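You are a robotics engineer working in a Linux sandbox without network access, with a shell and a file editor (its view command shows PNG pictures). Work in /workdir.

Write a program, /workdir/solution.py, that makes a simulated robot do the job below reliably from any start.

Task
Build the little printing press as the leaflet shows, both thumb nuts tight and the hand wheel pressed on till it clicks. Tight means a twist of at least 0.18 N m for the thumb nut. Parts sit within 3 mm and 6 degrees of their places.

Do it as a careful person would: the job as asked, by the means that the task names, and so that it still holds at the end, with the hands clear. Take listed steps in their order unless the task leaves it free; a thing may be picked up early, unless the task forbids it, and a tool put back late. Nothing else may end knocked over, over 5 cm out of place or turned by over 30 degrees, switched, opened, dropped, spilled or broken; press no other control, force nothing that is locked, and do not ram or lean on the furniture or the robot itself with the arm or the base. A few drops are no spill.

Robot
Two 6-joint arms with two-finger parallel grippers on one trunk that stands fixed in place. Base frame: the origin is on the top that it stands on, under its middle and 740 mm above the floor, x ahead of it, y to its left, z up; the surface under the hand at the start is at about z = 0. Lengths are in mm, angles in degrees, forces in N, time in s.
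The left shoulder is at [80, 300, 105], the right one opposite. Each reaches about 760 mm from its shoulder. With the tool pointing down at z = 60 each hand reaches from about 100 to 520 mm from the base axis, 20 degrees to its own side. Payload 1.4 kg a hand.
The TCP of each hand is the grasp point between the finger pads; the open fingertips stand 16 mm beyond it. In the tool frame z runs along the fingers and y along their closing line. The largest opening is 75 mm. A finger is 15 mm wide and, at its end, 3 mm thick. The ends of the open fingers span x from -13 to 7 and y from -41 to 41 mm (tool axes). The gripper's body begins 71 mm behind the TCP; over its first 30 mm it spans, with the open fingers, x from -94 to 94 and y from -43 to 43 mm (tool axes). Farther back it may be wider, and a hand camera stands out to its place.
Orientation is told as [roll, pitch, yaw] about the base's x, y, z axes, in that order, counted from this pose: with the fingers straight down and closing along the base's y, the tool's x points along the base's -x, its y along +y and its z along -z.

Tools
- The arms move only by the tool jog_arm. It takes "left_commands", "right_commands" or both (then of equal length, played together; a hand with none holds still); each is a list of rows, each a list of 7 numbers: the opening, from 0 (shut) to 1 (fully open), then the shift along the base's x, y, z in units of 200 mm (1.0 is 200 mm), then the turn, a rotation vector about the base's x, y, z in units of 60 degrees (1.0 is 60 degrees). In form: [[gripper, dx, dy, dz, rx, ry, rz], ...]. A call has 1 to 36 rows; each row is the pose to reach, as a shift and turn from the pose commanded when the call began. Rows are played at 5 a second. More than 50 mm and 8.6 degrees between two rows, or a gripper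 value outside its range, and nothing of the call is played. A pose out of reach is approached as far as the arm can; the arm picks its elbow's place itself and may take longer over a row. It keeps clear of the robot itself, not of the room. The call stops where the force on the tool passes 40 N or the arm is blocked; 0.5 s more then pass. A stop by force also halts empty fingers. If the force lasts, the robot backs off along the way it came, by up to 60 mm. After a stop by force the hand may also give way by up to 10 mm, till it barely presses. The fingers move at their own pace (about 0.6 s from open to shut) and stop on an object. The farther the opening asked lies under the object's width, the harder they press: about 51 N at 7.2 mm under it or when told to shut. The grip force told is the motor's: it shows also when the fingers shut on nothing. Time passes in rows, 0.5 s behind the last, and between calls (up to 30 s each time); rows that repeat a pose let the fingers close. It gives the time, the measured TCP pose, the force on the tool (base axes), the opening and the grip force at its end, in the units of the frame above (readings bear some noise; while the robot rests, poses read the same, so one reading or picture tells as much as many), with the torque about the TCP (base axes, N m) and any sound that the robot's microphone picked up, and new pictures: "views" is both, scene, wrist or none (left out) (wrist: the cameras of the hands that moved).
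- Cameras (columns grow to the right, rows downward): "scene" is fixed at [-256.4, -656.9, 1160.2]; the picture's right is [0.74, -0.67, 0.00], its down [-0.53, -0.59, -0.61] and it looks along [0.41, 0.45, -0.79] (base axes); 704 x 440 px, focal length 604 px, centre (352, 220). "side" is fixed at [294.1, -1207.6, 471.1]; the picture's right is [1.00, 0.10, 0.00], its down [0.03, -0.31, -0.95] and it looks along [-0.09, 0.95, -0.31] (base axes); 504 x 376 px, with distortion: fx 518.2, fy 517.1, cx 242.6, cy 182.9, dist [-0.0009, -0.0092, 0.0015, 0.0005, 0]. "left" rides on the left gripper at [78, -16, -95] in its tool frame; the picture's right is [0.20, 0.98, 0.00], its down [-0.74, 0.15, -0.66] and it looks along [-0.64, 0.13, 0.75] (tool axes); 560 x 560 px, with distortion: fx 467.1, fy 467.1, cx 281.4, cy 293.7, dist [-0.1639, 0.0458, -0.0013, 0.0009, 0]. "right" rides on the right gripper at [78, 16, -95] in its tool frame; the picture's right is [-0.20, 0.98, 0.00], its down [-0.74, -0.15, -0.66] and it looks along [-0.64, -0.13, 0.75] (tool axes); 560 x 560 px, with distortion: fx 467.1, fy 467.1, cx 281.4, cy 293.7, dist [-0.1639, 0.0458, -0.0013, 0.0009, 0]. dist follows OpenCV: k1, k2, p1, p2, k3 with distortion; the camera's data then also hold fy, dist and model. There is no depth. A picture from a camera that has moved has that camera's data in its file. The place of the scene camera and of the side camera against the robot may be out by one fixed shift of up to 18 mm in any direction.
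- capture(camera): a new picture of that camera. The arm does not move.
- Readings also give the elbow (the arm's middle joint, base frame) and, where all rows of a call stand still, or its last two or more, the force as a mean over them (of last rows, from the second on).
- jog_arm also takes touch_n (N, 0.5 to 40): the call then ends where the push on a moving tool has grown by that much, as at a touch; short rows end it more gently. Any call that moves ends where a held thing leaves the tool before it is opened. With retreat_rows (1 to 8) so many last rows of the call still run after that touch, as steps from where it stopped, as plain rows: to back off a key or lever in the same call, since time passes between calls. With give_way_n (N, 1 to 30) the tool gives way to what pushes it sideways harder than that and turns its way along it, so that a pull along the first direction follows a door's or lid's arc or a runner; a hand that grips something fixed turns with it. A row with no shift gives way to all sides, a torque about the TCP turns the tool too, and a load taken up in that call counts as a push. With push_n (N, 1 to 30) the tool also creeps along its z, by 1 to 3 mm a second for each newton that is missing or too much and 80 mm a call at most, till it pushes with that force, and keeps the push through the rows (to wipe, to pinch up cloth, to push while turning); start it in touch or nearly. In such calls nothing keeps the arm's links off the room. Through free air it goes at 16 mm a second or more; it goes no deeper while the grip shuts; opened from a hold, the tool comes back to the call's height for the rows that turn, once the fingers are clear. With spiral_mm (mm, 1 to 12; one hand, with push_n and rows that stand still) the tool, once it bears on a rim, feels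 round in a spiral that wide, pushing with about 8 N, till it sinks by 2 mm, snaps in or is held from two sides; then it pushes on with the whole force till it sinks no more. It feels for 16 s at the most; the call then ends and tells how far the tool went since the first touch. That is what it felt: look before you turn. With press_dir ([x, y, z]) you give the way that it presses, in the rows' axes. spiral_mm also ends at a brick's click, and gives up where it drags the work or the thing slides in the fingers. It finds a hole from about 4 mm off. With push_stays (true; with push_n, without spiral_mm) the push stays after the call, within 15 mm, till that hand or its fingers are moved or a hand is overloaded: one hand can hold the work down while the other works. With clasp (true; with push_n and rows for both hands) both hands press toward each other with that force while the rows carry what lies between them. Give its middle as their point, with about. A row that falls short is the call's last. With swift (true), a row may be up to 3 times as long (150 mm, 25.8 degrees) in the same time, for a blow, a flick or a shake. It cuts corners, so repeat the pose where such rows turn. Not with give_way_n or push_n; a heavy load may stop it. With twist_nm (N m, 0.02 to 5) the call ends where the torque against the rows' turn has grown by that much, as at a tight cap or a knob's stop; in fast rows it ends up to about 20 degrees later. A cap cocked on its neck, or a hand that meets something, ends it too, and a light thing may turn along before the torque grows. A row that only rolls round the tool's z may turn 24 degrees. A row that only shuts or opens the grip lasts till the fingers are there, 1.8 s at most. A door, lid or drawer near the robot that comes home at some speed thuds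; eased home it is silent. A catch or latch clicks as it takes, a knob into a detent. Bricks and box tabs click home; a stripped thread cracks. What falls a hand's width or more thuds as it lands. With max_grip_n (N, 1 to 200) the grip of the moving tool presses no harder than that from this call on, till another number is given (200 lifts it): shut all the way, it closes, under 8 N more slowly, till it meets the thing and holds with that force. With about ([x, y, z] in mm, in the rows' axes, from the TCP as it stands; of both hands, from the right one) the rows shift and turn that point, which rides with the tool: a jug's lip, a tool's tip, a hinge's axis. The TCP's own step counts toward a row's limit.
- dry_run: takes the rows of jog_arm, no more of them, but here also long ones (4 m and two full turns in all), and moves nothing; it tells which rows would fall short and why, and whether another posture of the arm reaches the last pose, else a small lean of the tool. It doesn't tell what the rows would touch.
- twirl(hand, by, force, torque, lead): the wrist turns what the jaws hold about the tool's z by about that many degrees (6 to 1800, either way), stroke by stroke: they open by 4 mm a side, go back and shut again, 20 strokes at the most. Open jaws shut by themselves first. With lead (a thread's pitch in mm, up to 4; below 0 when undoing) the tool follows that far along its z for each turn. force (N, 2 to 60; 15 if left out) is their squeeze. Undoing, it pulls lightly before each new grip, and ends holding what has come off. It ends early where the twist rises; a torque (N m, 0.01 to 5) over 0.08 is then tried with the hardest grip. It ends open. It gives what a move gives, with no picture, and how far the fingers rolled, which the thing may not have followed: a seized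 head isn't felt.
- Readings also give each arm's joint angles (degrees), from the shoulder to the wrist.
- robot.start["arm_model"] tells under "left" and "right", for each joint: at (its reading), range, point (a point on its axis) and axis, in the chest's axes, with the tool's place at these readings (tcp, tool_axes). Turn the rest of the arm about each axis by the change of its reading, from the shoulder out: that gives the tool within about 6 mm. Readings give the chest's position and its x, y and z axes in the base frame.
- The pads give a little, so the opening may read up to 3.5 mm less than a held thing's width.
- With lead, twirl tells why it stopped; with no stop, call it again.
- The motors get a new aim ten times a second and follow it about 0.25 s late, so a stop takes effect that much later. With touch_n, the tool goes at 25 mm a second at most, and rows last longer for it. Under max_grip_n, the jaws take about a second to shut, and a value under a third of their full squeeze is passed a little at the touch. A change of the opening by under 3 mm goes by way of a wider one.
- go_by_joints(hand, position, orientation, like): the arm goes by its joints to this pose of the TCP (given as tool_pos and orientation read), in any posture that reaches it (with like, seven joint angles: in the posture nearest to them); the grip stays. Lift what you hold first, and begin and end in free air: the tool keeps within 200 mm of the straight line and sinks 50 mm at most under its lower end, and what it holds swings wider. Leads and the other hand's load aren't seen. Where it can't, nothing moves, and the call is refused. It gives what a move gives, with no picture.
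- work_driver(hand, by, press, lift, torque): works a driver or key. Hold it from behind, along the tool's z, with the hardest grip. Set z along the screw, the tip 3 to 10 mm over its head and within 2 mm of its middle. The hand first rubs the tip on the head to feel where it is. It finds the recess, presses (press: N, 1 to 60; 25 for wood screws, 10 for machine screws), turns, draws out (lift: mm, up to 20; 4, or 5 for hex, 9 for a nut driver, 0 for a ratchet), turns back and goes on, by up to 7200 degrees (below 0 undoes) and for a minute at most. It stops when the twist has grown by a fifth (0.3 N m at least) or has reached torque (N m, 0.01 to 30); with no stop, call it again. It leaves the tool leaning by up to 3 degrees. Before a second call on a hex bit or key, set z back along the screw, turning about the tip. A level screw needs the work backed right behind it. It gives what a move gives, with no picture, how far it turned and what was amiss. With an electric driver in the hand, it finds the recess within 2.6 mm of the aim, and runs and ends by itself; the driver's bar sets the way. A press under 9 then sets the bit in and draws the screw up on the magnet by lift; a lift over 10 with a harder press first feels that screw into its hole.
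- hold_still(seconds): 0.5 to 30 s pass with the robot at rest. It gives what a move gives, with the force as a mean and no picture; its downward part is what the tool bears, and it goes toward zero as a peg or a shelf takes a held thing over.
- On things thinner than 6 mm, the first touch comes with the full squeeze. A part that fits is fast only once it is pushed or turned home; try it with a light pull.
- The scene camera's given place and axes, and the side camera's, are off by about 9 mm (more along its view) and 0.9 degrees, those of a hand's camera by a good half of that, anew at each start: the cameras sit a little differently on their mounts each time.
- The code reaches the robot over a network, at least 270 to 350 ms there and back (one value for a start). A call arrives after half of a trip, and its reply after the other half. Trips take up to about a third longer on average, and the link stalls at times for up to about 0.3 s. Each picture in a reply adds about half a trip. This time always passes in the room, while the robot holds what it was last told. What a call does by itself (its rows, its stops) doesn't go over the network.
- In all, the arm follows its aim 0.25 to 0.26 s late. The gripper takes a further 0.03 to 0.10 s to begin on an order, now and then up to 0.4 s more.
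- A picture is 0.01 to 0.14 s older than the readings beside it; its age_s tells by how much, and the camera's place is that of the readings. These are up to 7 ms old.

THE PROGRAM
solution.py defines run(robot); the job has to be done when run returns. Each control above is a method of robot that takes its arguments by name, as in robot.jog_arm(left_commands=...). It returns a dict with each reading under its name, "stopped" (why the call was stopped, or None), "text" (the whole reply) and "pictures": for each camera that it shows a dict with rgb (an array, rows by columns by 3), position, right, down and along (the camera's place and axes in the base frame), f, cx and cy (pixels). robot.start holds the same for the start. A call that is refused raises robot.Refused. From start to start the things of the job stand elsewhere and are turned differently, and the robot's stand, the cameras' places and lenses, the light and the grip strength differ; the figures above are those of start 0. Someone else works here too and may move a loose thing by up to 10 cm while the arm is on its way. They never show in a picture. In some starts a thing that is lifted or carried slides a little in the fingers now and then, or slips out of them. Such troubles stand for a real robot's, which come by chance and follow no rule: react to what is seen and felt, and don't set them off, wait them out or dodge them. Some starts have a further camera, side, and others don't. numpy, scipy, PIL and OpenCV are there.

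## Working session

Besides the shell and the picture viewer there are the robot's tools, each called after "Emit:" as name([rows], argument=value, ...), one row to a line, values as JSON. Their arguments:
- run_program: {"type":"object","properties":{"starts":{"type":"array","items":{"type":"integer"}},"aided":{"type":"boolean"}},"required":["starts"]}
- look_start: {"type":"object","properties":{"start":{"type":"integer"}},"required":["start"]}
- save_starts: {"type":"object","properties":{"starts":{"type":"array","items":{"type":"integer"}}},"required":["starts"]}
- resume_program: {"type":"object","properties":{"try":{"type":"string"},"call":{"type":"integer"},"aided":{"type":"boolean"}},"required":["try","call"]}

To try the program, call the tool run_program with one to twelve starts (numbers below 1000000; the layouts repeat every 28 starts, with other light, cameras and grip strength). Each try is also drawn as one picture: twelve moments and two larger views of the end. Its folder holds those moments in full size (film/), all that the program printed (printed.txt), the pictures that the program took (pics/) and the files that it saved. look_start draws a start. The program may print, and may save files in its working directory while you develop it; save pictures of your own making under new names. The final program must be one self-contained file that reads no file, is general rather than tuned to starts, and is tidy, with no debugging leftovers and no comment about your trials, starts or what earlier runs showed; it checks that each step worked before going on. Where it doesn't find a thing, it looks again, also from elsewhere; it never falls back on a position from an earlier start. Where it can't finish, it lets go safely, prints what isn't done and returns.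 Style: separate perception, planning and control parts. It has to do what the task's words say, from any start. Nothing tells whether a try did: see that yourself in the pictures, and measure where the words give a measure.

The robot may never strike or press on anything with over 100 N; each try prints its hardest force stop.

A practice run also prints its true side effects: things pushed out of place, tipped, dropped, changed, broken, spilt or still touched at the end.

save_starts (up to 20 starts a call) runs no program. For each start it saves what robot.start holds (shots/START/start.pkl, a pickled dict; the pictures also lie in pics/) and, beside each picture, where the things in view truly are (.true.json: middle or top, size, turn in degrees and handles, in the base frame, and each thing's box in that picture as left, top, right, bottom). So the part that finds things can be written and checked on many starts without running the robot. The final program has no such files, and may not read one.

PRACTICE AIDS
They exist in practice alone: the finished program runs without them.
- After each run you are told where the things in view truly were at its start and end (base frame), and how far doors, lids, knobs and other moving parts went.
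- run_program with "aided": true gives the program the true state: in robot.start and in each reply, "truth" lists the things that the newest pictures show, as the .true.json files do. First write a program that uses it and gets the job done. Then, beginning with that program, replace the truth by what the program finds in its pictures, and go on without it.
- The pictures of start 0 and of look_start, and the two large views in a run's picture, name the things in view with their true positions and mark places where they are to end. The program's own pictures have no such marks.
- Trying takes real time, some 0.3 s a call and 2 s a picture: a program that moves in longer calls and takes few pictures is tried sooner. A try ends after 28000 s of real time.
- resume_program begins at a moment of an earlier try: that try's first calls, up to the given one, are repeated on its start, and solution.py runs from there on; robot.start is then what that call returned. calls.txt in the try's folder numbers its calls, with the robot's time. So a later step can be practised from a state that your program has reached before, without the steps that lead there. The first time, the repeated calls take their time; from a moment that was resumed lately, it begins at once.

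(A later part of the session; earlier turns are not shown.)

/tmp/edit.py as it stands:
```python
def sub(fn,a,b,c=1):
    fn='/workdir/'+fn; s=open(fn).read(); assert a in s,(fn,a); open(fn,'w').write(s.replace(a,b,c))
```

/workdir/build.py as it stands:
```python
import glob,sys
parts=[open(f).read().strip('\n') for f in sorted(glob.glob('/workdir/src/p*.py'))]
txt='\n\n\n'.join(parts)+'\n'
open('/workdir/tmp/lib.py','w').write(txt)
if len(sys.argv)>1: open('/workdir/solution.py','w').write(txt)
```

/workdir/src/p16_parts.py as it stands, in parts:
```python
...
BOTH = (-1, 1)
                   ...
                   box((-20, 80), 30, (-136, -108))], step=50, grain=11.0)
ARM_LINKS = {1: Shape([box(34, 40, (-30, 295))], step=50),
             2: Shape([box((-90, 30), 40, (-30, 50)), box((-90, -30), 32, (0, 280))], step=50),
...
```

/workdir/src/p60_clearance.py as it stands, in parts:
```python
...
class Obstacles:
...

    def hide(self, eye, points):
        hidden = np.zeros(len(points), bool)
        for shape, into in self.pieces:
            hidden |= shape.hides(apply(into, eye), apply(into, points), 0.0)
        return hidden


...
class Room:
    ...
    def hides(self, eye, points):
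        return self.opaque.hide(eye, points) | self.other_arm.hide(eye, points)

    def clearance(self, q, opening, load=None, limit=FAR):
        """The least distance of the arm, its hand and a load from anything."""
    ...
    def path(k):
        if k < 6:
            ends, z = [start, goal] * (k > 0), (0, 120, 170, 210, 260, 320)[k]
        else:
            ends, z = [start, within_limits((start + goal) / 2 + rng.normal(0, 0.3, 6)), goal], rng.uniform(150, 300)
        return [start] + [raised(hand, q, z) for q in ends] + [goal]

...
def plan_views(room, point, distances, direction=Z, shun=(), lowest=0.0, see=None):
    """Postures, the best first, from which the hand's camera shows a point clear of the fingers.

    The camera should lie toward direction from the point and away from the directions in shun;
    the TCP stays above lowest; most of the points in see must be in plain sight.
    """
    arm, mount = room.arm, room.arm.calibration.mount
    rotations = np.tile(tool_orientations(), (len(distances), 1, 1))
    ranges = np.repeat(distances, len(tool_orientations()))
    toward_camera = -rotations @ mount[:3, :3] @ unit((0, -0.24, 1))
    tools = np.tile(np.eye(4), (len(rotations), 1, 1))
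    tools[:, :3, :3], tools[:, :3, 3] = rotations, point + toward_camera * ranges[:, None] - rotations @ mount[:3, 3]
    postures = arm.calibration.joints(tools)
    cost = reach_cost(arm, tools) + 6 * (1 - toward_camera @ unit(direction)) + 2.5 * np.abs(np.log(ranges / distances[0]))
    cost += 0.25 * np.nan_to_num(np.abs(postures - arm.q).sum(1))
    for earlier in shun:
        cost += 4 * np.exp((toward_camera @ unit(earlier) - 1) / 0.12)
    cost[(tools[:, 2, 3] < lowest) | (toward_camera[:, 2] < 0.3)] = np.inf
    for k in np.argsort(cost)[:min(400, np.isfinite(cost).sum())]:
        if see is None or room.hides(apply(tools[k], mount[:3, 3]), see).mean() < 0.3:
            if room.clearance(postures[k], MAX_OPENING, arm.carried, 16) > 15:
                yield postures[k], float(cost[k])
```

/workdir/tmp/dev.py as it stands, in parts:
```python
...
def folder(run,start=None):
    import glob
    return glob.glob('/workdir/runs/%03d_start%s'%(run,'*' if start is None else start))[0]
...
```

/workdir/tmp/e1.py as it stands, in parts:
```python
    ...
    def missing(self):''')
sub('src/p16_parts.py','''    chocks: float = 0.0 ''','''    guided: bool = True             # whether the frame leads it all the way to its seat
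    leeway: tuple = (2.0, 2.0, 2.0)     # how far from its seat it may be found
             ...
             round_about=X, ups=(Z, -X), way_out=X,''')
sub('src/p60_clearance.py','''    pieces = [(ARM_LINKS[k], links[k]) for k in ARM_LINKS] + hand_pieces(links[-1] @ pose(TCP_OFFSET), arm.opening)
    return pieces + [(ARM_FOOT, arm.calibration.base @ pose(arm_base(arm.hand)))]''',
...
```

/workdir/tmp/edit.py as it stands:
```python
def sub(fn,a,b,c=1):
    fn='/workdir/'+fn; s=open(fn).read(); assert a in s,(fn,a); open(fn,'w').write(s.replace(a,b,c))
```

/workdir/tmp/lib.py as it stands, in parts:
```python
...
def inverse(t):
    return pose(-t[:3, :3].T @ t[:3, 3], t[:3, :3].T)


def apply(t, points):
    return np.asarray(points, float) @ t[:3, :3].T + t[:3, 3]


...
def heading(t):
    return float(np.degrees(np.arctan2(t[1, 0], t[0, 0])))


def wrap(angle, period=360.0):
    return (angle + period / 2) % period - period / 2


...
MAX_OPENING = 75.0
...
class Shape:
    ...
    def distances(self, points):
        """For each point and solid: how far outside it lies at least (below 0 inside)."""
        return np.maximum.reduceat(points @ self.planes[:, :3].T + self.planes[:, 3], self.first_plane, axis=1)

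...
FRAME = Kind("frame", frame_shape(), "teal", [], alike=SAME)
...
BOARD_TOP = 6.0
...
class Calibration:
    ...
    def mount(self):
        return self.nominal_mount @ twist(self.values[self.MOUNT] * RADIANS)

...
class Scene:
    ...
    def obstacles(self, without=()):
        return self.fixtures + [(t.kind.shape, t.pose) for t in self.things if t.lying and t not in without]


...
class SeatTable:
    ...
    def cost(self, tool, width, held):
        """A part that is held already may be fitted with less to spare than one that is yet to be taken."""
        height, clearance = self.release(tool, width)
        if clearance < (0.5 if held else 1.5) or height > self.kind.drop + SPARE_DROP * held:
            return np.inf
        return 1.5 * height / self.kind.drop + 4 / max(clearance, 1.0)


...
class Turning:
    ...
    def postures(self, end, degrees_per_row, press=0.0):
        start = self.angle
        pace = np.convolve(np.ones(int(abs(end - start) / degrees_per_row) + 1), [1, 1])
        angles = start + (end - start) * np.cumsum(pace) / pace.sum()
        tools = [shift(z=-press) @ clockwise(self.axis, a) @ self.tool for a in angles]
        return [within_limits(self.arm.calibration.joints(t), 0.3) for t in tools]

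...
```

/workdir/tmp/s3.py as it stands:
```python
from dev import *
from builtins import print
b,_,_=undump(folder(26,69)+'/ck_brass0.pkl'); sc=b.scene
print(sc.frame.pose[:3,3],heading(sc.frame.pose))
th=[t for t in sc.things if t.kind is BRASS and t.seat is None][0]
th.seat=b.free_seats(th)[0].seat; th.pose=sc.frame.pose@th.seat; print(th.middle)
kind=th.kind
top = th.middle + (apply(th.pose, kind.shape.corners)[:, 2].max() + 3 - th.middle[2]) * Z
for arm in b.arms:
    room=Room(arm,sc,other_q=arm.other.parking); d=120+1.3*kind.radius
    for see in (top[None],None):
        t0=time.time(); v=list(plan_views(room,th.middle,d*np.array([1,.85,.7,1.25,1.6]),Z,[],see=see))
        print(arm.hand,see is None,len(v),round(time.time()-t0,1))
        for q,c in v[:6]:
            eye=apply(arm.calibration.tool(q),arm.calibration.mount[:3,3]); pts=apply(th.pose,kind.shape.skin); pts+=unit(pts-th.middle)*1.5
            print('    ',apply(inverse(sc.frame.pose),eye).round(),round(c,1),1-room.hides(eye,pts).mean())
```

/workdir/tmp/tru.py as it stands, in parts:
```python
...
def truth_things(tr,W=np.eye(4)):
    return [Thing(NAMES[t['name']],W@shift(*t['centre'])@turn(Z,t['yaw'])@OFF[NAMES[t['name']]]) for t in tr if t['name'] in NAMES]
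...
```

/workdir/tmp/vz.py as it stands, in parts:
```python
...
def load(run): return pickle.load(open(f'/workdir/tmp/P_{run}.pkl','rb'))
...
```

```bash
cd /workdir; export OMP_NUM_THREADS=1; python3 - <<'E'
import sys; sys.path.insert(0,'tmp')
from edit import sub
sub('src/p60_clearance.py','''    def hide(self, eye, points):''','''    def crowd(self, points, margin):
        """Which of the points lie within a margin of any obstacle."""
        near = points[:, 2] < BOARD_TOP + margin
        for (shape, into), low, high in zip(self.pieces, self.low, self.high):
            close = np.maximum(low - points, points - high).max(1) < margin
            if close.any():
                near[close] |= shape.distances(apply(into, points[close])) < margin
        return near

    def hide(self, eye, points):''')
sub('src/p60_clearance.py','''    for k in np.argsort(cost)[:min(400, np.isfinite(cost).sum())]:
        if see is None or room.hides(apply(tools[k], mount[:3, 3]), see).mean() < 0.3:
            if room.clearance(postures[k], MAX_OPENING, arm.carried, 16) > 15:
                yield postures[k], float(cost[k])
''','''    order = np.argsort(cost)[:np.isfinite(cost).sum()]
    for point in HAND_TIPS:
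        order = order[~room.obstacles.crowd(tools[order, :3, :3] @ point + tools[order, :3, 3], 15)]
    in_sight = (k for k in order if see is None or room.hides(apply(tools[k], mount[:3, 3]), see).mean() < 0.3)
    for k in itertools.islice(in_sight, 300):
        if room.clearance(postures[k], MAX_OPENING, arm.carried, 16) > 15:
            yield postures[k], float(cost[k])
''')
sub('src/p16_parts.py','''ARM_LINKS = {''','''HAND_TIPS = [(x, side * y, z) for x, y, z in ((0, 40, 16), (-45, 50, -30), (-100, 60, -60), (100, 30, -90)) for side in BOTH]
ARM_LINKS = {''')
E
python3 build.py; python3 tmp/s3.py; awk '/BEGIN bed0/,/END/' runs/026_start68/dev.txt | grep -vE "spot|turn|frame 0|in hand|CK" | cut -c1-170 | head -120
```

```text
[170.69 156.51   6.04] 75.06608023081881
[182.51 200.88  41.6 ]
[314 124/988s] BEGIN bed0
[318 125/996s]  p72 examine bed 2 0.8 698 [-0.1  0.1 -2.5  3.9  0.4  0.1]
[318 126/997s]  p72 plan ['l tcp[188. 484.  28.] lean9 w12 q[ 69.   4. 126.  56.   7. -38.] g[-0. 89. 24.]', 'l tcp[271. 108.  87.] lean8 w12 q[-58.  -2. 117.  64.  -7.  
[322 126/1005s]  p73 pregrasp 0.73 194 [ 0.1  0.3 -0.5 -0.7 -0.6 -0.3]
[328 126/1015s]  p73 closed 11.7 12 [ 1.4 -0.1  0.3 -0.2 -0.4  0.6]
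[331 127/1022s]  p74 plan ['l tcp[271. 108.  87.] lean8 w12 q[-58.  -2. 117.  64.  -7.  98.] g[-1. 88. 25.]']
[342 129/1068s]  p76 tap [-0. -0.  0.] 2.1 -5.2 [0.2 0.9 0. ]
[351 129/1093s]  p77 set [0. 0. 0.] 0.33 [ 1.2 -0.   0. ]
[357 129/1108s]  p77 set [-0.7  0.   0. ] 0.79 [0.7 0.1 0. ]
[357 129/1108s]  p77 release 0.79 [0.7 0.1 0. ]
[365 132/1126s]  p79 examine bed 2 0.72 536 [ 0.4  1.1 -0.2 -0.2  0.1 -0. ]
[365 132/1126s]  p79 sits [-0.8 -0.9 -0.2] 0.23
[365 132/1127s] DONE bed0 [-0.3 -0.9  0. ] rss 423
[365 132/1127s] BEGIN felt0
[369 133/1137s]  p81 examine felt pad 2 0.87 342 [ 0.1  0.1 -0.6  0.5 -0.4 -0. ]
[369 137/1142s]  p81 plan ['l tcp[400. 406.  27.] lean37 w56 q[ 21.   0. 133.  12.  13.  12.] g[-0. 45. 13.]', 'l tcp[225. 233.  82.] lean38 w56 q[ -4. -37. 142.  58.  34
[373 137/1153s]  p82 pregrasp 0.88 172 [ 0.1 -0.2 -0.1  0.7  0.   0. ]
[380 137/1161s]  p82 closed 55.0 56 [ 0.   0.3 -1.1 -0.1  0.3  0.1]
[382 138/1165s]  p83 plan ['l tcp[225. 233.  81.] lean38 w56 q[ -4. -37. 143.  58.  34.  55.] g[-0. 44. 12.]']
[397 139/1199s]  p86 set [0. 0. 0.] 5.3 [0.2 0.6 0. ]
[397 139/1199s]  p86 release 5.3 [0.2 0.6 0. ]
[406 142/1231s]  p88 examine felt pad 2 0.92 286 [   0.2    0.1    0.6   -0.    -0.1 -179.6]
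[406 142/1231s]  p88 sits [-0.2  0.   0.6] 0.38
[406 142/1231s] DONE felt0 [0. 0. 0.] rss 423
[406 142/1232s] BEGIN black0
[410 146/1245s]  p90 examine black roller 2 0.73 436 [-0.1 -0.1 -0.4 -0.2  0.1  0. ]
[410 148/1248s]  p90 plan ['r tcp[298. -52.  30.] lean10 w32 q[ 47.  22.  99.  58. -11. -49.] g[ 2.  0. -9.]', 'r tcp[240. 186.  96.] lean31 w32 q[ 61.  36.  68.  49. -19
[414 149/1261s]  p91 pregrasp 0.79 205 [-0.1  0.5 -0.3  0.9 -0.   0. ]
[423 149/1270s]  p91 closed 30.9 32 [-0.1 -0.2  0.3 -0.5  0.2 -0.2]
[426 149/1276s]  p92 plan ['r tcp[239. 186.  95.] lean31 w32 q[ 61.  36.  69.  48. -18.  42.] g[ 3. -0. -8.]']
[444 151/1313s]  p95 set [0. 0. 0.] 2.92 [ 1. -1.  0.]
[449 151/1322s]  p95 set [-0.6  0.6  0. ] 2.93 [0.8 0.1 0. ]
[454 151/1329s]  p95 set [-1.1  0.5  0. ] 5.16 [-1.3  0.8  0. ]
[454 151/1329s]  p95 release 5.16 [-1.3  0.8  0. ]
[463 153/1355s]  p97 examine black roller 2 0.77 359 [  1.7   4.1   0.1 138.9  50.5  -0.1]
[463 153/1355s]  p97 sits [-3.  -3.3  0.1] 0.08
[463 153/1355s]   !! the black roller is not in its place
[463 153/1355s] PRINT Setback with the black roller: the black roller is not in its place.
[468 168/1383s]  p99 examine frame 2 0.46 876 [ 0.2  0.1  0.   0.1 -0.  -0. ]
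[470 189/1418s]  p100 examine frame 3 0.34 1159 [ 0.2 -0.1 -0.  -0.  -0.  -0. ]
[472 221/1470s]  p101 examine frame 4 0.5 1719 [  0.2   0.2  -0.9  -0.1  -0.1 180. ]
[477 223/1498s]  p103 examine black roller 2 0.65 351 [ -0.1  -0.2  -0.4 137.4  49.7   1.7]
[477 223/1498s]  p103 sits [-2.9 -3.1 -0.5] 1.52
[477 223/1498s]  p103 plan ['l tcp[239. 193.  96.] lean16 w32 q[-35. -18. 126.  64. -13. -58.] g[ 4.  0. -8.]', 'l tcp[237. 189.  97.] lean15 w32 q[-35. -17. 125.  64. -1
[481 224/1508s]  p104 pregrasp 0.8 131 [-0.5  0.7  0.8  0.1  0.6 -0.8]
[485 224/1515s]  p104 closed 31.1 32 [-0.5 -0.4 -0.3 -0.   0.1 -0.4]
[486 224/1518s]  p104 pull 5.07
[489 224/1523s]  p105 plan ['l tcp[236. 189.  99.] lean16 w32 q[-36. -18. 125.  65. -12. -59.] g[  5.  -0. -10.]']
[504 226/1549s]  p108 set [0. 0. 0.] 0.69 [-0.1  0.1  0. ]
[504 226/1549s]  p108 release 0.69 [-0.1  0.1  0. ]
[513 228/1572s]  p110 examine black roller 2 0.77 361 [   1.3    0.4    0.1 -168.4  -61.5    0.3]
[513 228/1572s]  p110 sits [-1.4  0.1  0.1] 0.25
[513 228/1572s] DONE black0 [-1.5  0.1  0. ] rss 423
[513 228/1572s] BEGIN white0
[517 237/1588s]  p112 examine white bearing 2 0.57 448 [ 0.3 -0.6 -1.4  0.2 -0.1  0.2]
[517 237/1588s]  p112 plan ['l tcp[224.  44.  47.] lean15 w19 q[-59.   8. 112.  57.  15.  77.] g[-0.  4. 42.]', 'l tcp[282. 211. 126.] lean15 w19 q[-24. -12. 114.  68.  1
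[520 238/1596s]  p113 pregrasp 0.65 325 [-0.7  1.   0.6  0.3 -0.4  0.2]
[529 238/1605s]  p113 closed 18.2 19 [ 0.3  0.4 -0.9  0.1  0.1  0.2]
[532 238/1611s]  p114 plan ['l tcp[282. 211. 124.] lean15 w19 q[-24. -11. 114.  67.  11.  41.] g[-0.  4. 40.]']
[541 240/1630s]  p116 tap [-0. -0.  0.] 1.5 -6.4 [ 0.4 -0.2  0. ]
[542 240/1633s]  p116 release 1.34 [ 0.1 -0.4  0. ]
[550 241/1647s]  p118 examine white bearing 2 0.87 323 [   0.5    0.3   -0.    -0.2   -0.6 -179.4]
[550 241/1647s]  p118 sits [-0.4 -0.2 -0. ] 0.78
[550 241/1647s] DONE white0 [ 0.5  0.6 -0.5] rss 423
[550 241/1647s] BEGIN white1
[555 249/1664s]  p120 examine white bearing 2 0.79 573 [ 0.  -0.1 -0.2 -0.1 -0.3 -0.4]
[555 251/1666s]  p120 plan ['l tcp[280.  75.  46.] lean15 w19 q[-40.  30.  88.  75.   8. -34.] g[ 0. -1. 40.]', 'l tcp[360. 281.  46.] lean15 w19 q[ 12.  10. 116.  57.  1
[558 251/1671s]  p121 pregrasp 0.89 190 [ 0.2  0.1  0.1 -0.1 -0.1 -0.1]
[565 251/1676s]  p121 closed 18.0 19 [-0.9 -0.2 -0.  -0.1  0.4 -0. ]
[567 252/1680s]  p122 plan ['l tcp[360. 280.  46.] lean15 w19 q[ 12.  10. 116.  57.  15. -82.] g[-0.  0. 40.]', 'l tcp[360. 284.  48.] lean15 w19 q[ -4.   6. 115.  58.  1
[584 255/1711s]  p125 examine white bearing 2 0.77 367 [-1.1  0.2 -0.   0.   1.4  0. ]
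[584 255/1711s]  p125 plan ['l tcp[361. 285.  48.] lean15 w19 q[ -4.   7. 113.  60.  15.  82.] g[-0.  4. 42.]', 'l tcp[196. 180. 126.] lean15 w19 q[-44. -24. 123.  69.   
[587 256/1718s]  p126 pregrasp 0.8 325 [ 0.7  0.  -0.  -0.1 -1.2  0. ]
[592 256/1723s]  p126 closed 17.9 19 [ 0.4  0.3 -0.2 -0.2  0.   0.2]
[595 256/1727s]  p127 plan ['l tcp[196. 180. 128.] lean15 w19 q[-44. -25. 122.  69.   7.  21.] g[-0.  5. 44.]']
[605 258/1744s]  p129 tap [-0. -0.  0.] 1.3 -5.8 [0.3 0.2 0. ]
[606 258/1747s]  p129 release -0.9 [0.5 0.4 0. ]
[614 262/1765s]  p131 examine white bearing 2 0.86 278 [ -0.5  -0.5  -0.3  -0.    0.3 179.6]
[614 262/1765s]  p131 sits [ 0.6  0.2 -0.3] 0.47
[614 262/1765s] DONE white1 [ 0.8 -0.  -0.5] rss 423
[614 262/1765s] BEGIN bridge0
[620 263/1775s]  p133 examine bridge 2 0.86 757 [-0.5 -0.   0.9 -0.2  0.  -0.1]
[620 264/1776s]  p133 plan ['r tcp[ 475. -191.   24.] lean38 w26 q[  5.  32.  89.  56. -38. -90.] g[ 7.  0. -2.]', 'r tcp[235. 189. 134.] lean38 w26 q[77. 43. 45. 69. 29.
[623 264/1781s]  p134 pregrasp 0.86 352 [-0.1  0.3  0.2  0.   0.1  0. ]
[632 265/1788s]  p134 closed 25.6 26 [ 0.9  0.4 -1.1  0.1 -0.3  0. ]
[635 265/1792s]  p135 plan ['r tcp[235. 189. 132.] lean38 w26 q[77. 42. 46. 69. 29. 44.] g[ 6. -0. -1.]']
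[649 267/1813s]  p137 tap [-0. -0.  0.] 5.0 -15.6 [-0.3 -0.3  0. ]
[650 267/1815s]  p137 release 0.6 [-0.2 -0.3  0. ]
[659 269/1834s]  p139 examine bridge 2 0.81 674 [   0.2    0.6   -7.  -169.3  -60.7   -0.1]
[659 269/1834s]  p139 sits [-0.4 -0.5  0.8] 0.42
[659 269/1834s] DONE bridge0 [0. 0. 0.] rss 423
[659 269/1834s] BEGIN thumb0
[666 271/1846s]  p141 examine thumb nut 2 0.78 222 [ 0.2 -0.   0.5 -0.6 -1.8 -5.5]
[666 271/1846s]  p141 plan ['r tcp[ 548. -136.   26.] lean33 w25 q[20. 35. 84. 29. 10.  8.] g[-7.  0. 20.]', 'r tcp[191. 189. 151.] lean30 w25 q[ 73.  36.  51.  64. -13. 
[669 272/1851s]  p142 pregrasp 0.81 148 [-0.1 -0.1 -0.5  0.3  1.1 -0.1]
[674 272/1856s]  p142 closed 24.0 25 [-0.5 -0.3 -0.2 -0.1  0.2  0.3]
[677 272/1860s]  p143 plan ['r tcp[191. 187. 152.] lean30 w25 q[ 73.  36.  51.  64. -12. -25.] g[-8. -0. 20.]']
[690 273/1882s]  p145 tap [-3. -0. -0.] 5.0 -0.6 [-3.8 -0.8  0. ]
[696 273/1889s]  p145 tap [3. 0. 0.] 5.0 -0.1 [-2.5 -2.8  0. ]
[702 274/1899s]  p145 tap [-0. -0.  0.] 5.0 -2.3 [ 0.5 -1.9  0. ]
[703 274/1906s]  p145 release 6.37 [-1.5 -0.7  0. ]
[712 276/1922s]  p147 examine thumb nut 2 0.67 258 [  0.1  -0.3   5.8  -1.2   0.9 104.6]
[712 276/1922s]  p147 sits [-0.1  0.2  5.8] 1.08
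[712 276/1922s]  p147 strokes left 40 7.5
[843 281/2378s]  p150 examine thumb nut 2 0.63 256 [  0.3   0.1  -6.1  -1.3   1.9 105.8]
[843 281/2378s]  p150 sits [-0.3  0.1 -0.3] 1.4
[843 281/2378s] DONE thumb0 [ 0.6 -0.3  0. ] rss 423
[843 281/2378s] BEGIN thumb1
[847 282/2386s]  p152 examine thumb nut 2 0.76 210 [-0.4 -0.4 -0.1 -1.6  1.9  3.8]
[847 282/2386s]  p152 plan ['l tcp[470. 153.  27.] lean15 w25 q[-20.  33.  83.  51.  -8. -40.] g[-4.  0. 21.]', 'l tcp[286. 188. 154.] lean15 w25 q[-28. -10. 106.  69.  -
[850 283/2391s]  p153 pregrasp 0.8 130 [-0.2 -0.1  0.4  0.5 -0.6  0.4]
[857 283/2396s]  p153 closed 24.5 25 [ 0.1  0.3 -0.8  0.1  0.1 -0.1]
[859 283/2399s]  p154 plan ['l tcp[285. 188. 154.] lean14 w25 q[-28.  -8. 105.  71.  -4. -21.] g[-5. -0. 22.]']
[867 284/2412s]  p156 tap [-3. -0. -0.] 1.6 -0.5 [-3.2 -0.1  0. ]
[872 284/2418s]  p156 tap [3. 0. 0.] 1.6 -0.2 [2.  1.5 0. ]
[877 284/2425s]  p156 tap [-0. -0.  0.] 1.6 -2.2 [-0.3  0.4  0. ]
[878 284/2432s]  p156 release 5.51 [-0.1  0.9  0. ]
[886 288/2449s]  p158 examine thumb nut 2 0.72 254 [  -0.    -0.5    6.6    0.2   -0.9 -148.9]
[886 288/2449s]  p158 sits [0.2 0.4 6.6] 0.28
[886 288/2449s]  p158 strokes left 150 0.0Traceback (most recent call last):
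  File "/workdir/tmp/s3.py", line 12, in <module>
    t0=time.time(); v=list(plan_views(room,th.middle,d*np.array([1,.85,.7,1.25,1.6]),Z,[],see=see))
                      ~~~~^^^^^^^^^^^^^^^^^^^^^^^^^^^^^^^^^^^^^^^^^^^^^^^^^^^^^^^^^^^^^^^^^^^^^^^^^
  File "/workdir/tmp/lib.py", line 1581, in plan_views
    order = order[~room.obstacles.crowd(tools[order, :3, :3] @ point + tools[order, :3, 3], 15)]
                   ~~~~~~~~~~~~~~~~~~~~^^^^^^^^^^^^^^^^^^^^^^^^^^^^^^^^^^^^^^^^^^^^^^^^^^^^^^^^
  File "/workdir/tmp/lib.py", line 1424, in crowd
    near[close] |= shape.distances(apply(into, points[close])) < margin
ValueError: operands could not be broadcast together with shapes (2702,) (2702,18) (2702,) 
```

```bash
cd /workdir; export OMP_NUM_THREADS=1; sed -i 's/near\[close\] |= shape.distances(apply(into, points\[close\])) < margin/near[close] |= shape.distances(apply(into, points[close])).min(1) < margin/' src/p60_clearance.py; python3 build.py; python3 tmp/s3.py; cat > tmp/hist.py <<'E'
"""hist.py RUN START name... : true frame-relative place of parts over the calls"""
from dev import *
from builtins import print
log=pickle.load(open(folder(int(sys.argv[1]),int(sys.argv[2]))+'/log.pkl','rb')); last={}; F=None
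for n,name,k,rep in log:
    tr=rep.get('truth')
    if not tr: continue
    f=[t for t in truth_things(tr) if t.kind is FRAME]
    if f: F=f[0].pose
    if F is None: continue
    for t in tr:
        if any(w in t['name'] for w in sys.argv[3:]):
            p=apply(inverse(F),t['centre']) if 'frame' not in t['name'] else np.array(t['centre'])
            key=t['name']+str(np.sign(p[0])*(t['name'].split()[-1] in('bearing','nut')))
            v=np.r_[p,wrap(t['yaw']-heading(F),180)]
            if np.linalg.norm(p[:2])<110 or 'frame' in key:
                if key not in last or np.abs(v-last[key]).max()>0.4: print(n,t['name'],v.round(1),t.get('tilt',''))
                last[key]=v
E
python3 tmp/hist.py 26 68 pad bed black; awk '/BEGIN hand0/,/END/' runs/026_start68/dev.txt | grep -vE "spot|turn|frame 0|in hand|CK" | cut -c1-170 | head -90
```

```text
[170.69 156.51   6.04] 75.06608023081881
[182.51 200.88  41.6 ]
left False 19 0.9
     [ 84.  47. 207.] 2.5 0.30000000000000004
     [ -1.  31. 208.] 2.7 0.3555555555555555
     [ -0.  44. 205.] 2.7 0.33333333333333337
     [-19.  32. 202.] 2.9 0.34444444444444444
     [157.  89. 221.] 4.0 0.33333333333333337
     [-46.  78. 235.] 4.1 0.33333333333333337
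left True 28 1.2
     [ 62.  52. 209.] 2.5 0.30000000000000004
     [ 55.  60. 207.] 2.5 0.30000000000000004
     [ 84.  47. 207.] 2.5 0.30000000000000004
     [ 39.  50. 210.] 2.5 0.30000000000000004
     [ 77.  61. 204.] 2.5 0.30000000000000004
     [ 18.  43. 210.] 2.6 0.30000000000000004
right False 1 0.4
     [-124.  -18.  193.] 4.5 0.18888888888888888
right True 2 0.4
     [-124.  -18.  193.] 4.5 0.18888888888888888
     [-136.  -37.  176.] 4.9 0.0
333 press bed [-23.9  74.7 227.    8. ] 21
334 press bed [  3.9   5.  154.    0. ] 3
336 press bed [  3.6   4.  136.    0. ] 2
337 press bed [ -0.9   0.3 136.   -1. ] 0
338 press bed [ -2.2  -0.3 137.   -1. ] 0
340 press bed [ -1.3  -0.6 137.    0. ] 1
341 press bed [ -2.2  -0.3 135.    0. ] 1
342 press bed [ -1.9   0.7 127.   -1. ] 1
343 press bed [ 0.  0. 78. -1.] 1
346 press bed [-0.3 -0.9 74.   0. ] 1
347 press bed [-0.3 -0.9 73.   0. ] 1
350 press bed [-0.3 -0.9 74.   0. ] 1
351 press bed [-0.3 -0.9 72.   0. ] 1
352 press bed [-0.3 -0.9 73.   0. ] 1
353 press bed [ 0.  0. 73.  0.] 1
355 press bed [ 0.  0. 74.  0.] 1
356 press bed [-0.3 -0.9 75.   0. ] 1
357 press bed [-0.3 -0.9 73.   0. ] 1
359 press bed [-0.3 -0.9 68.   0. ] 0
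383 red felt pad [ -0.3  -0.9 145.    0. ] 0
385 red felt pad [ -0.9   0.3 126.    0. ] 0
387 red felt pad [ 0.9 -0.3 76.   0. ] 1
388 red felt pad [-0.6  1.3 76.   0. ] 0
390 red felt pad [-0.9  0.3 75.   0. ] 0
391 red felt pad [-0.6  1.3 76.   0. ] 0
393 red felt pad [ 0.3  0.9 71.   0. ] 1
395 red felt pad [-0.3  2.2 71.   0. ] 1
396 red felt pad [-0.6  1.3 71.   0. ] 1
397 red felt pad [-0.6  1.3 70.   0. ] 0
398 red felt pad [-0.3  2.2 70.   0. ] 0
399 red felt pad [ 0.7  1.9 70.   0. ] 0
400 red felt pad [ 0.  0. 65.  0.] 0
427 black rubber roller [ 11.2   4.4 150.  -90. ] 90
429 black rubber roller [ 12.1   4.1 125.  -90. ] 90
430 black rubber roller [ 10.8   0.3 127.   89. ] 90
432 black rubber roller [ 10.8   0.3 128.   89. ] 90
434 black rubber roller [10.8  0.3 93.  89. ] 91
435 black rubber roller [10.8  0.3 96.  89. ] 91
436 black rubber roller [10.8  0.3 91.  89. ] 90
437 black rubber roller [11.1  1.3 93.  89. ] 90
438 black rubber roller [10.8  0.3 93.  89. ] 90
440 black rubber roller [  9.1  -1.2  91.  -90. ] 90
441 black rubber roller [  9.1  -1.2  86.  -90. ] 90
442 black rubber roller [  9.1  -1.2  85.  -89. ] 89
443 black rubber roller [  9.5  -0.3  85.  -89. ] 89
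443 red felt pad [ 0.3  0.9 65.   0. ] 0
448 black rubber roller [  9.8   0.7  85.  -89. ] 89
450 black rubber roller [  8.9   1.   85.  -89. ] 89
451 black rubber roller [  9.8   0.7  86.  -89. ] 89
452 black rubber roller [  7.    1.7  88.  -90. ] 90
453 black rubber roller [  7.    1.7  87.  -90. ] 90
456 black rubber roller [  6.9  -1.5  83.  -90. ] 90
457 black rubber roller [  7.5  -2.7  83.  -90. ] 90
457 red felt pad [ 0.2  6.3 65.   0. ] 0
485 black rubber roller [ 7.5 -2.7 83.  89. ] 90
486 black rubber roller [  8.5  -3.1 104.   87. ] 90
487 black rubber roller [ 10.   -4.7 135.   88. ] 90
488 black rubber roller [  8.5  -3.1 137.  -89. ] 90
490 black rubber roller [ 10.4  -0.6 146.  -88. ] 90
492 black rubber roller [ 11.7  -0.  130.  -88. ] 90
493 black rubber roller [ 10.8   0.3 128.  -88. ] 90
495 black rubber roller [ 10.2   1.6  89.  -88. ] 90
497 black rubber roller [ 10.8   0.3  87.  -88. ] 90
498 black rubber roller [ 10.8   0.3  87.  -90. ] 90
499 black rubber roller [ 10.4  -0.6  87.  -90. ] 90
501 black rubber roller [ 9.1 -1.2 86.  86. ] 89
503 black rubber roller [ 8.5  0.1 86.  87. ] 90
504 black rubber roller [ 8.5  0.1 83.  88. ] 90
506 black rubber roller [  8.5   0.1  83.  -90. ] 90
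542 red felt pad [ 1.1  6.  65.   0. ] 0
606 black rubber roller [  9.5  -0.3  83.  -89. ] 90
607 black rubber roller [  8.5   0.1  83.  -90. ] 90
696 black rubber roller [  9.5  -0.3  83.  -90. ] 90
696 press bed [-0.3 -0.9 68.  -1. ] 0
727 black rubber roller [  9.5  -0.1  83.  -89. ] 90
727 press bed [-0.3 -0.9 68.   0. ] 0
727 red felt pad [ 1.  6. 65.  1.] 0
803 red felt pad [ 1.  6. 65.  0.] 0
809 press bed [ 0.6 -1.3 68.   0. ] 0
823 black rubber roller [  9.5  -0.1  83.  -90. ] 90
824 black rubber roller [  9.5  -0.1  83.  -89. ] 90
825 black rubber roller [  9.5  -0.1  83.  -90. ] 90
828 black rubber roller [  9.5  -0.1  83.  -89. ] 90
830 black rubber roller [  9.5  -0.1  83.  -90. ] 90
877 black rubber roller [  9.5  -0.1  83.  -89. ] 90
877 red felt pad [ 0.7  5.1 65.   0. ] 0
878 black rubber roller [  9.5  -0.1  83.  -90. ] 90
880 black rubber roller [  9.5  -0.1  83.  -89. ] 90
895 black rubber roller [  9.5  -0.1  83.  -90. ] 90
896 black rubber roller [  9.5  -0.1  83.  -89. ] 90
898 black rubber roller [  9.5  -0.1  83.  -90. ] 90
901 black rubber roller [  9.5  -0.1  83.  -89. ] 90
902 black rubber roller [  9.5  -0.1  83.  -90. ] 90
902 press bed [-0.7 -1.9 68.   0. ] 0
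906 black rubber roller [  8.5   0.2  83.  -90. ] 90
906 red felt pad [-0.3  5.4 65.   0. ] 0
924 black rubber roller [  9.5  -0.1  83.  -90. ] 90
925 press bed [-0.3 -0.9 68.   0. ] 0
925 red felt pad [ 1.  6. 65.  0.] 0
971 black rubber roller [  8.5   0.2  83.  -88. ] 90
971 red felt pad [ 0.1  6.3 65.   0. ] 0
972 black rubber roller [  8.5   0.2  83.  -90. ] 90
977 black rubber roller [  8.5   0.2  83.  -89. ] 90
981 black rubber roller [  8.5   0.2  83.  -90. ] 90
986 black rubber roller [  8.5   0.2  83.  -89. ] 90
997 black rubber roller [  8.5   0.2  83.  -90. ] 90
1002 black rubber roller [  8.5   0.2  83.  -89. ] 90
1003 black rubber roller [  8.5   0.2  83.  -90. ] 90
1008 black rubber roller [  8.5   0.2  83.  -89. ] 90
1009 black rubber roller [  8.5   0.2  83.  -90. ] 90
1012 black rubber roller [  8.5   0.2  83.  -88. ] 90
1013 black rubber roller [  8.5   0.2  83.  -90. ] 90
1022 black rubber roller [  8.5   0.2  83.  -89. ] 90
1022 press bed [-1.3 -0.6 68.   0. ] 0
1023 black rubber roller [  8.5   0.2  83.  -90. ] 90
1027 black rubber roller [  9.5  -0.1  83.  -89. ] 90
1027 press bed [-0.3 -0.9 68.   0. ] 0
1027 red felt pad [ 1.  6. 65.  0.] 0
1028 black rubber roller [  9.5  -0.1  83.  -90. ] 90
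1030 black rubber roller [  9.2  -1.   83.  -89. ] 90
1031 black rubber roller [  9.5  -0.1  83.  -90. ] 90
1033 black rubber roller [  9.2  -1.   83.  -89. ] 90
1034 black rubber roller [  9.2  -1.   83.  -90. ] 90
1045 black rubber roller [  9.2  -1.   83.  -89. ] 90
1045 red felt pad [ 0.7  5.1 65.   0. ] 0
1046 black rubber roller [  9.2  -1.   83.  -90. ] 90
1046 red felt pad [ 1.  6. 65.  0.] 0
1050 black rubber roller [  9.2  -1.   83.  -89. ] 90
1050 red felt pad [ 0.7  5.1 65.   0. ] 0
1051 black rubber roller [  9.2  -1.   83.  -90. ] 90
1052 black rubber roller [  8.2  -0.7  83.  -89. ] 90
1053 black rubber roller [  9.2  -1.   83.  -90. ] 90
1054 black rubber roller [  8.2  -0.7  83.  -89. ] 90
1055 black rubber roller [  8.2  -0.7  83.  -90. ] 90
1059 black rubber roller [  8.2  -0.7  83.  -89. ] 90
1060 black rubber roller [  8.2  -0.7  83.  -90. ] 90
1063 black rubber roller [  8.2  -0.7  83.  -89. ] 90
1064 black rubber roller [  8.2  -0.7  83.  -90. ] 90
1069 black rubber roller [  8.2  -0.7  83.  -89. ] 90
1070 black rubber roller [  8.2  -0.7  83.  -90. ] 90
1072 black rubber roller [  8.2  -0.7  83.  -89. ] 90
1073 black rubber roller [  8.2  -0.7  83.  -90. ] 90
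1102 black rubber roller [  8.2  -0.7  83.  -89. ] 90
1103 black rubber roller [  8.2  -0.7  83.  -90. ] 90
1108 black rubber roller [  8.2  -0.7  83.  -89. ] 90
1109 black rubber roller [  8.2  -0.7  83.  -90. ] 90
1112 black rubber roller [  8.2  -0.7  83.  -88. ] 90
1113 black rubber roller [  8.2  -0.7  83.  -90. ] 90
1115 black rubber roller [  8.2  -0.7  83.  -89. ] 90
1116 black rubber roller [  8.2  -0.7  83.  -90. ] 90
1124 black rubber roller [  8.2  -0.7  83.  -89. ] 90
1125 black rubber roller [  8.2  -0.7  83.  -90. ] 90
1128 black rubber roller [  8.2  -0.7  83.  -89. ] 90
1129 black rubber roller [  8.2  -0.7  83.  -90. ] 90
1133 black rubber roller [  8.2  -0.7  83.  -88. ] 90
1134 black rubber roller [  8.5   0.2  83.  -89. ] 90
1134 red felt pad [ 1.  6. 65.  0.] 0
1138 black rubber roller [  8.2  -0.7  83.  -88. ] 90
1138 red felt pad [ 0.7  5.1 65.   0. ] 0
1139 black rubber roller [  8.2  -0.7  83.  -89. ] 90
1150 black rubber roller [  8.2  -0.7  83.  -90. ] 90
1152 black rubber roller [  8.2  -0.7  83.  -89. ] 90
1153 black rubber roller [  8.2  -0.7  83.  -90. ] 90
1154 black rubber roller [  8.2  -0.7  83.  -89. ] 90
1155 black rubber roller [  8.2  -0.7  83.  -90. ] 90
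1158 black rubber roller [  8.2  -0.7  83.  -89. ] 90
1159 black rubber roller [  8.5   0.2  83.  -89. ] 90
1163 black rubber roller [  8.2  -0.7  83.  -89. ] 90
1164 black rubber roller [  8.2  -0.7  83.  -90. ] 90
1166 black rubber roller [  8.2  -0.7  83.  -88. ] 90
1167 black rubber roller [  8.2  -0.7  83.  -90. ] 90
1172 black rubber roller [  8.2  -0.7  83.  -89. ] 90
1179 black rubber roller [  8.2  -0.7  83.  -90. ] 90
1189 black rubber roller [  8.2  -0.7  83.  -89. ] 90
1189 red felt pad [-0.3  5.4 65.  -1. ] 0
1190 black rubber roller [  8.2  -0.7  83.  -90. ] 90
1195 black rubber roller [  8.2  -0.7  83.  -89. ] 90
1196 black rubber roller [  8.2  -0.7  83.  -90. ] 90
1201 black rubber roller [  8.2  -0.7  83.  -89. ] 90
1202 black rubber roller [  8.2  -0.7  83.  -90. ] 90
1202 red felt pad [ 0.7  5.1 65.  -1. ] 0
1204 black rubber roller [  8.2  -0.7  83.  -89. ] 90
1205 black rubber roller [  8.2  -0.7  83.  -90. ] 90
1229 black rubber roller [  8.2  -0.7  83.  -89. ] 90
1230 black rubber roller [  8.2  -0.7  83.  -90. ] 90
1235 black rubber roller [  8.2  -0.7  83.  -88. ] 90
1235 press bed [-1.3 -0.6 68.   0. ] 0
1236 black rubber roller [  8.2  -0.7  83.  -90. ] 90
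1237 black rubber roller [  8.2  -0.7  83.  -89. ] 90
1238 black rubber roller [  9.2  -1.   83.  -90. ] 90
1238 press bed [-0.3 -0.9 68.   0. ] 0
1239 black rubber roller [  9.2  -1.   83.  -89. ] 90
1240 black rubber roller [  9.2  -1.   83.  -90. ] 90
1247 black rubber roller [  9.2  -1.   83.  -89. ] 90
1248 black rubber roller [  9.2  -1.   83.  -90. ] 90
1253 black rubber roller [  9.2  -1.   83.  -89. ] 90
1254 black rubber roller [  9.2  -1.   83.  -90. ] 90
1255 black rubber roller [  9.2  -1.   83.  -89. ] 90
1256 black rubber roller [  9.2  -1.   83.  -90. ] 90
1261 black rubber roller [  9.2  -1.   83.  -89. ] 90
1262 black rubber roller [  9.2  -1.   83.  -90. ] 90
1274 black rubber roller [  9.2  -1.   83.  -89. ] 90
1276 black rubber roller [  8.2  -0.7  83.  -89. ] 90
1277 black rubber roller [  9.2  -1.   83.  -87. ] 90
1278 black rubber roller [  9.2  -1.   83.  -86. ] 91
1280 black rubber roller [  9.2  -1.   83.  -89. ] 90
[935 292/2677s] BEGIN hand0
[941 296/2693s]  p163 examine hand wheel 2 0.51 374 [ 0.4  0.2 -0.2 -0.2  4.9  0.2]
[944 300/2702s]  p164 examine hand wheel 3 0.48 629 [ 0.1  0.3  0.3 -0.   1.3  0.2]
[944 301/2703s]  p164 plan ['r tcp[ 351. -240.   42.] lean22 w54 q[  6.   4. 118.  55. -23. -90.] g[ 21.   0. -10.]', 'r tcp[161. 164.  99.] lean22 w54 q[80. 41. 53. 75. 
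[947 301/2708s]  p165 pregrasp 0.46 206 [-0.4 -0.2  0.4  0.7  0.3  0.2]
[951 301/2712s]  p165 closed 53.4 54 [ 0.3  0.5 -0.9  0.2 -0.3 -0.2]
[954 302/2717s]  p166 plan ['r tcp[160. 164.  98.] lean22 w54 q[80. 41. 52. 76. 16. 53.] g[22.  0. -9.]']
[971 306/2746s]  p169 tap [-0. -0.  0.] 5.9 -2.5 [ 0.  -1.2  5.6]
[977 306/2756s]  p169 tap [-0. -0.  0.] 5.9 -2.0 [ 0.  -2.7  2.9]
[980 307/2763s]  p169 tap [-0. -0.  0.] 5.9 -2.8 [ 0.  -1.5  5.3]
[986 307/2773s]  p169 tap [-0. -0.  0.] 5.9 -2.7 [ 0.  -2.9  4.6]
[996 309/2789s]  p170 tap [-0. -0.  0.] 5.9 -3.2 [ 0.  -1.8  0.3]
[1002 309/2798s]  p170 tap [-0. -0.  0.] 5.9 -3.3 [ 0.  -0.4  1.6]
[1008 310/2808s]  p170 tap [-0. -0.  0.] 5.9 -2.9 [ 0.  -3.2  3.8]
[1012 310/2815s]  p170 tap [-0. -0.  0.] 5.9 -3.2 [ 0.  -1.4  4.2]
[1022 312/2831s]  p171 tap [-0. -0.  0.] 5.9 -3.6 [ 0.  -0.6  4.4]
[1027 312/2840s]  p171 tap [-0. -0.  0.] 5.9 -3.7 [0.  0.4 3.2]
[1030 313/2847s]  p171 tap [-0. -0.  0.] 5.8 -3.6 [ 0.  -0.2  3. ]
[1033 313/2854s]  p171 tap [-0. -0.  0.] 5.9 -3.8 [ 0.  -1.5  4. ]
[1045 315/2870s]  p172 tap [-0. -0.  0.] 5.8 -4.2 [ 0.  -0.7 -0.4]
[1050 315/2880s]  p172 tap [-0.   0.1  0.2] 5.8 -4.0 [ 0.  -1.6  4.1]
[1052 316/2886s]  p172 tap [-0.   0.1  0.2] 5.9 -4.2 [ 0.  -1.9  4.4]
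[1054 316/2893s]  p172 tap [-0.   0.1  0.2] 5.9 -4.1 [ 0.  -1.4  2.9]
[1059 318/2905s]  p173 tap [-0.   0.1  0.2] 5.8 -4.0 [ 0.  -2.   3.9]
[1063 318/2914s]  p173 tap [-0.   0.1  0.2] 5.8 -4.1 [ 0.  -0.1  3.8]
[1069 319/2924s]  p173 tap [-0.   0.1  0.2] 5.9 -4.4 [ 0.  -0.2  2.9]
[1072 319/2931s]  p173 tap [-0.   0.1  0.2] 5.8 -4.2 [ 0.  -0.7  3.8]
[1074 320/2935s]   !! the hand wheel does not go in
[1076 320/2939s] PRINT Setback with the hand wheel: the hand wheel does not go in.
[1083 322/2959s]  p176 examine frame 2 0.64 358 [ 0.8  0.8  0.6  0.4 -0.1  0.2]
[1083 322/2959s]  p176 plan ['r tcp[158. 163. 100.] lean25 w54 q[82. 38. 58. 71. 20. 52.] g[ 25.   0. -11.]']
[1102 326/2995s]  p179 tap [-0. -0.  0.] 5.8 -4.2 [ 0.  -0.5  0.5]
[1108 327/3005s]  p179 tap [ 0.   0.1 -0.1] 5.8 -4.4 [ 0.  -0.3  3.6]
[1112 327/3013s]  p179 tap [ 0.   0.1 -0.1] 5.8 -4.2 [ 0.  -0.8  5.1]
[1115 328/3020s]  p179 tap [ 0.   0.1 -0.1] 5.8 -4.6 [ 0.  -2.   4.8]
[1124 329/3034s]  p180 tap [ 0.   0.1 -0.1] 5.8 -4.3 [ 0.  -2.1  1.7]
[1128 329/3042s]  p180 tap [ 0.   0.1 -0.1] 5.8 -4.0 [0. 0. 4.]
[1133 330/3050s]  p180 tap [ 0.   0.1 -0.1] 5.8 -4.3 [ 0.  -1.6  5.3]
[1138 330/3059s]  p180 tap [ 0.   0.1 -0.1] 5.8 -4.1 [ 0.  -1.7  4.8]
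[1149 331/3074s]  p181 tap [ 0.   0.1 -0.1] 5.8 -4.6 [0.  1.  0.1]
[1152 332/3081s]  p181 tap [ 0.  -0.  -0.3] 5.8 -4.6 [0.  0.1 3.2]
[1154 332/3087s]  p181 tap [ 0.  -0.  -0.3] 5.8 -4.6 [ 0.  -0.7  3.4]
[1158 332/3095s]  p181 tap [ 0.  -0.  -0.3] 5.8 -4.6 [ 0.  -1.9  4.2]
[1163 334/3107s]  p182 tap [ 0.  -0.  -0.3] 5.8 -4.7 [ 0.  -0.5  2.4]
[1166 334/3114s]  p182 tap [ 0.  -0.  -0.3] 5.8 -4.7 [0.  1.3 3.3]
[1172 335/3124s]  p182 tap [ 0.  -0.  -0.3] 5.8 -4.6 [ 0.  -0.7  1.4]
[1178 335/3134s]  p182 tap [ 0.  -0.  -0.3] 5.8 -4.7 [ 0.  -0.5  3.8]
[1189 337/3150s]  p183 tap [ 0.  -0.  -0.3] 5.9 -5.0 [0.  1.3 0.1]
[1195 337/3160s]  p183 tap [ 0.  -0.  -0.3] 5.9 -5.0 [0.  0.8 1.6]
[1201 338/3171s]  p183 tap [ 0.  -0.  -0.3] 5.8 -4.9 [ 0.  -0.9  1.6]
[1204 338/3178s]  p183 tap [ 0.  -0.  -0.3] 5.9 -5.2 [ 0.  -1.6  3.6]
[1206 340/3184s]   !! the hand wheel does not go in
[1208 340/3187s] PRINT Setback with the hand wheel: the hand wheel does not go in.
[1214 341/3204s]  p186 examine frame 2 0.7 326 [ 0.5 -0.4 -0.2 -0.2 -0.3 -0.3]
[1214 341/3204s]  p186 plan ['r tcp[158. 163.  99.] lean25 w54 q[82. 38. 57. 72. 20. 54.] g[ 25.   0. -11.]']
[1229 346/3237s]  p189 tap [-0. -0.  0.] 5.9 -5.0 [0.  0.4 0.4]
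[1235 347/3247s]  p189 tap [ 0.  -0.3 -0.3] 5.8 -4.4 [ 0.  -2.   4.3]
[1237 347/3254s]  p189 tap [ 0.  -0.3 -0.3] 5.9 -4.4 [ 0.  -0.2  3.8]
[1239 348/3260s]  p189 tap [ 0.  -0.3 -0.3] 5.9 -4.6 [ 0.  -0.7  2.6]
[1247 349/3274s]  p190 tap [ 0.  -0.3 -0.3] 5.8 -4.8 [ 0.  -0.3  3.4]
[1253 349/3283s]  p190 tap [ 0.  -0.3 -0.3] 5.8 -4.6 [0.  0.2 3.6]
[1255 350/3289s]  p190 tap [ 0.  -0.3 -0.3] 5.8 -4.7 [ 0.  -1.7  4.5]
[1261 350/3299s]  p190 tap [ 0.  -0.3 -0.3] 5.8 -4.9 [ 0.   2.  -2.2]
[1273 352/3316s]  p191 tap [ 0.  -0.3 -0.3] 5.8 -18.0 [ 0.  -0.3 -1.2]
[1275 352/3321s]  p191 press 2.0 -4.17 [ 0.  -0.  -1.5] []
[1276 352/3323s]  p191 press 4.0 -5.21 [ 0.   0.2 -1.7] []
[1277 352/3326s]  p191 press 6.0 -5.95 [ 0.   0.4 -1.6] ['snap']
[1278 352/3330s]  p191 release -3.82 [ 0.  -0.2 -1.4]
[1288 356/3353s]  p193 examine hand wheel 2 0.57 380 [  2.1   1.1  -0.2 166.2  58.8  -0.2]
[1288 356/3353s]  p193 sits [-2.3 -0.3 -0. ] 0.99
[1288 356/3353s] DONE hand0 [-1.3 -1.   0. ] rss 428
[1288 356/3353s] PRINT The press is built.
[1290 356/3356s] END brass[-0.5,0.2,-0.5]/0/0 white[0.1,-1.1,-0.5]/0/0 brass[0.5,-0.2,0.5]/0/0 white[0.5,-0.1,-0.5]/0/0 steel[0.9,-0.3,0.0]/0/90 black[-0.8,-1.0,0.0]/1/90
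```

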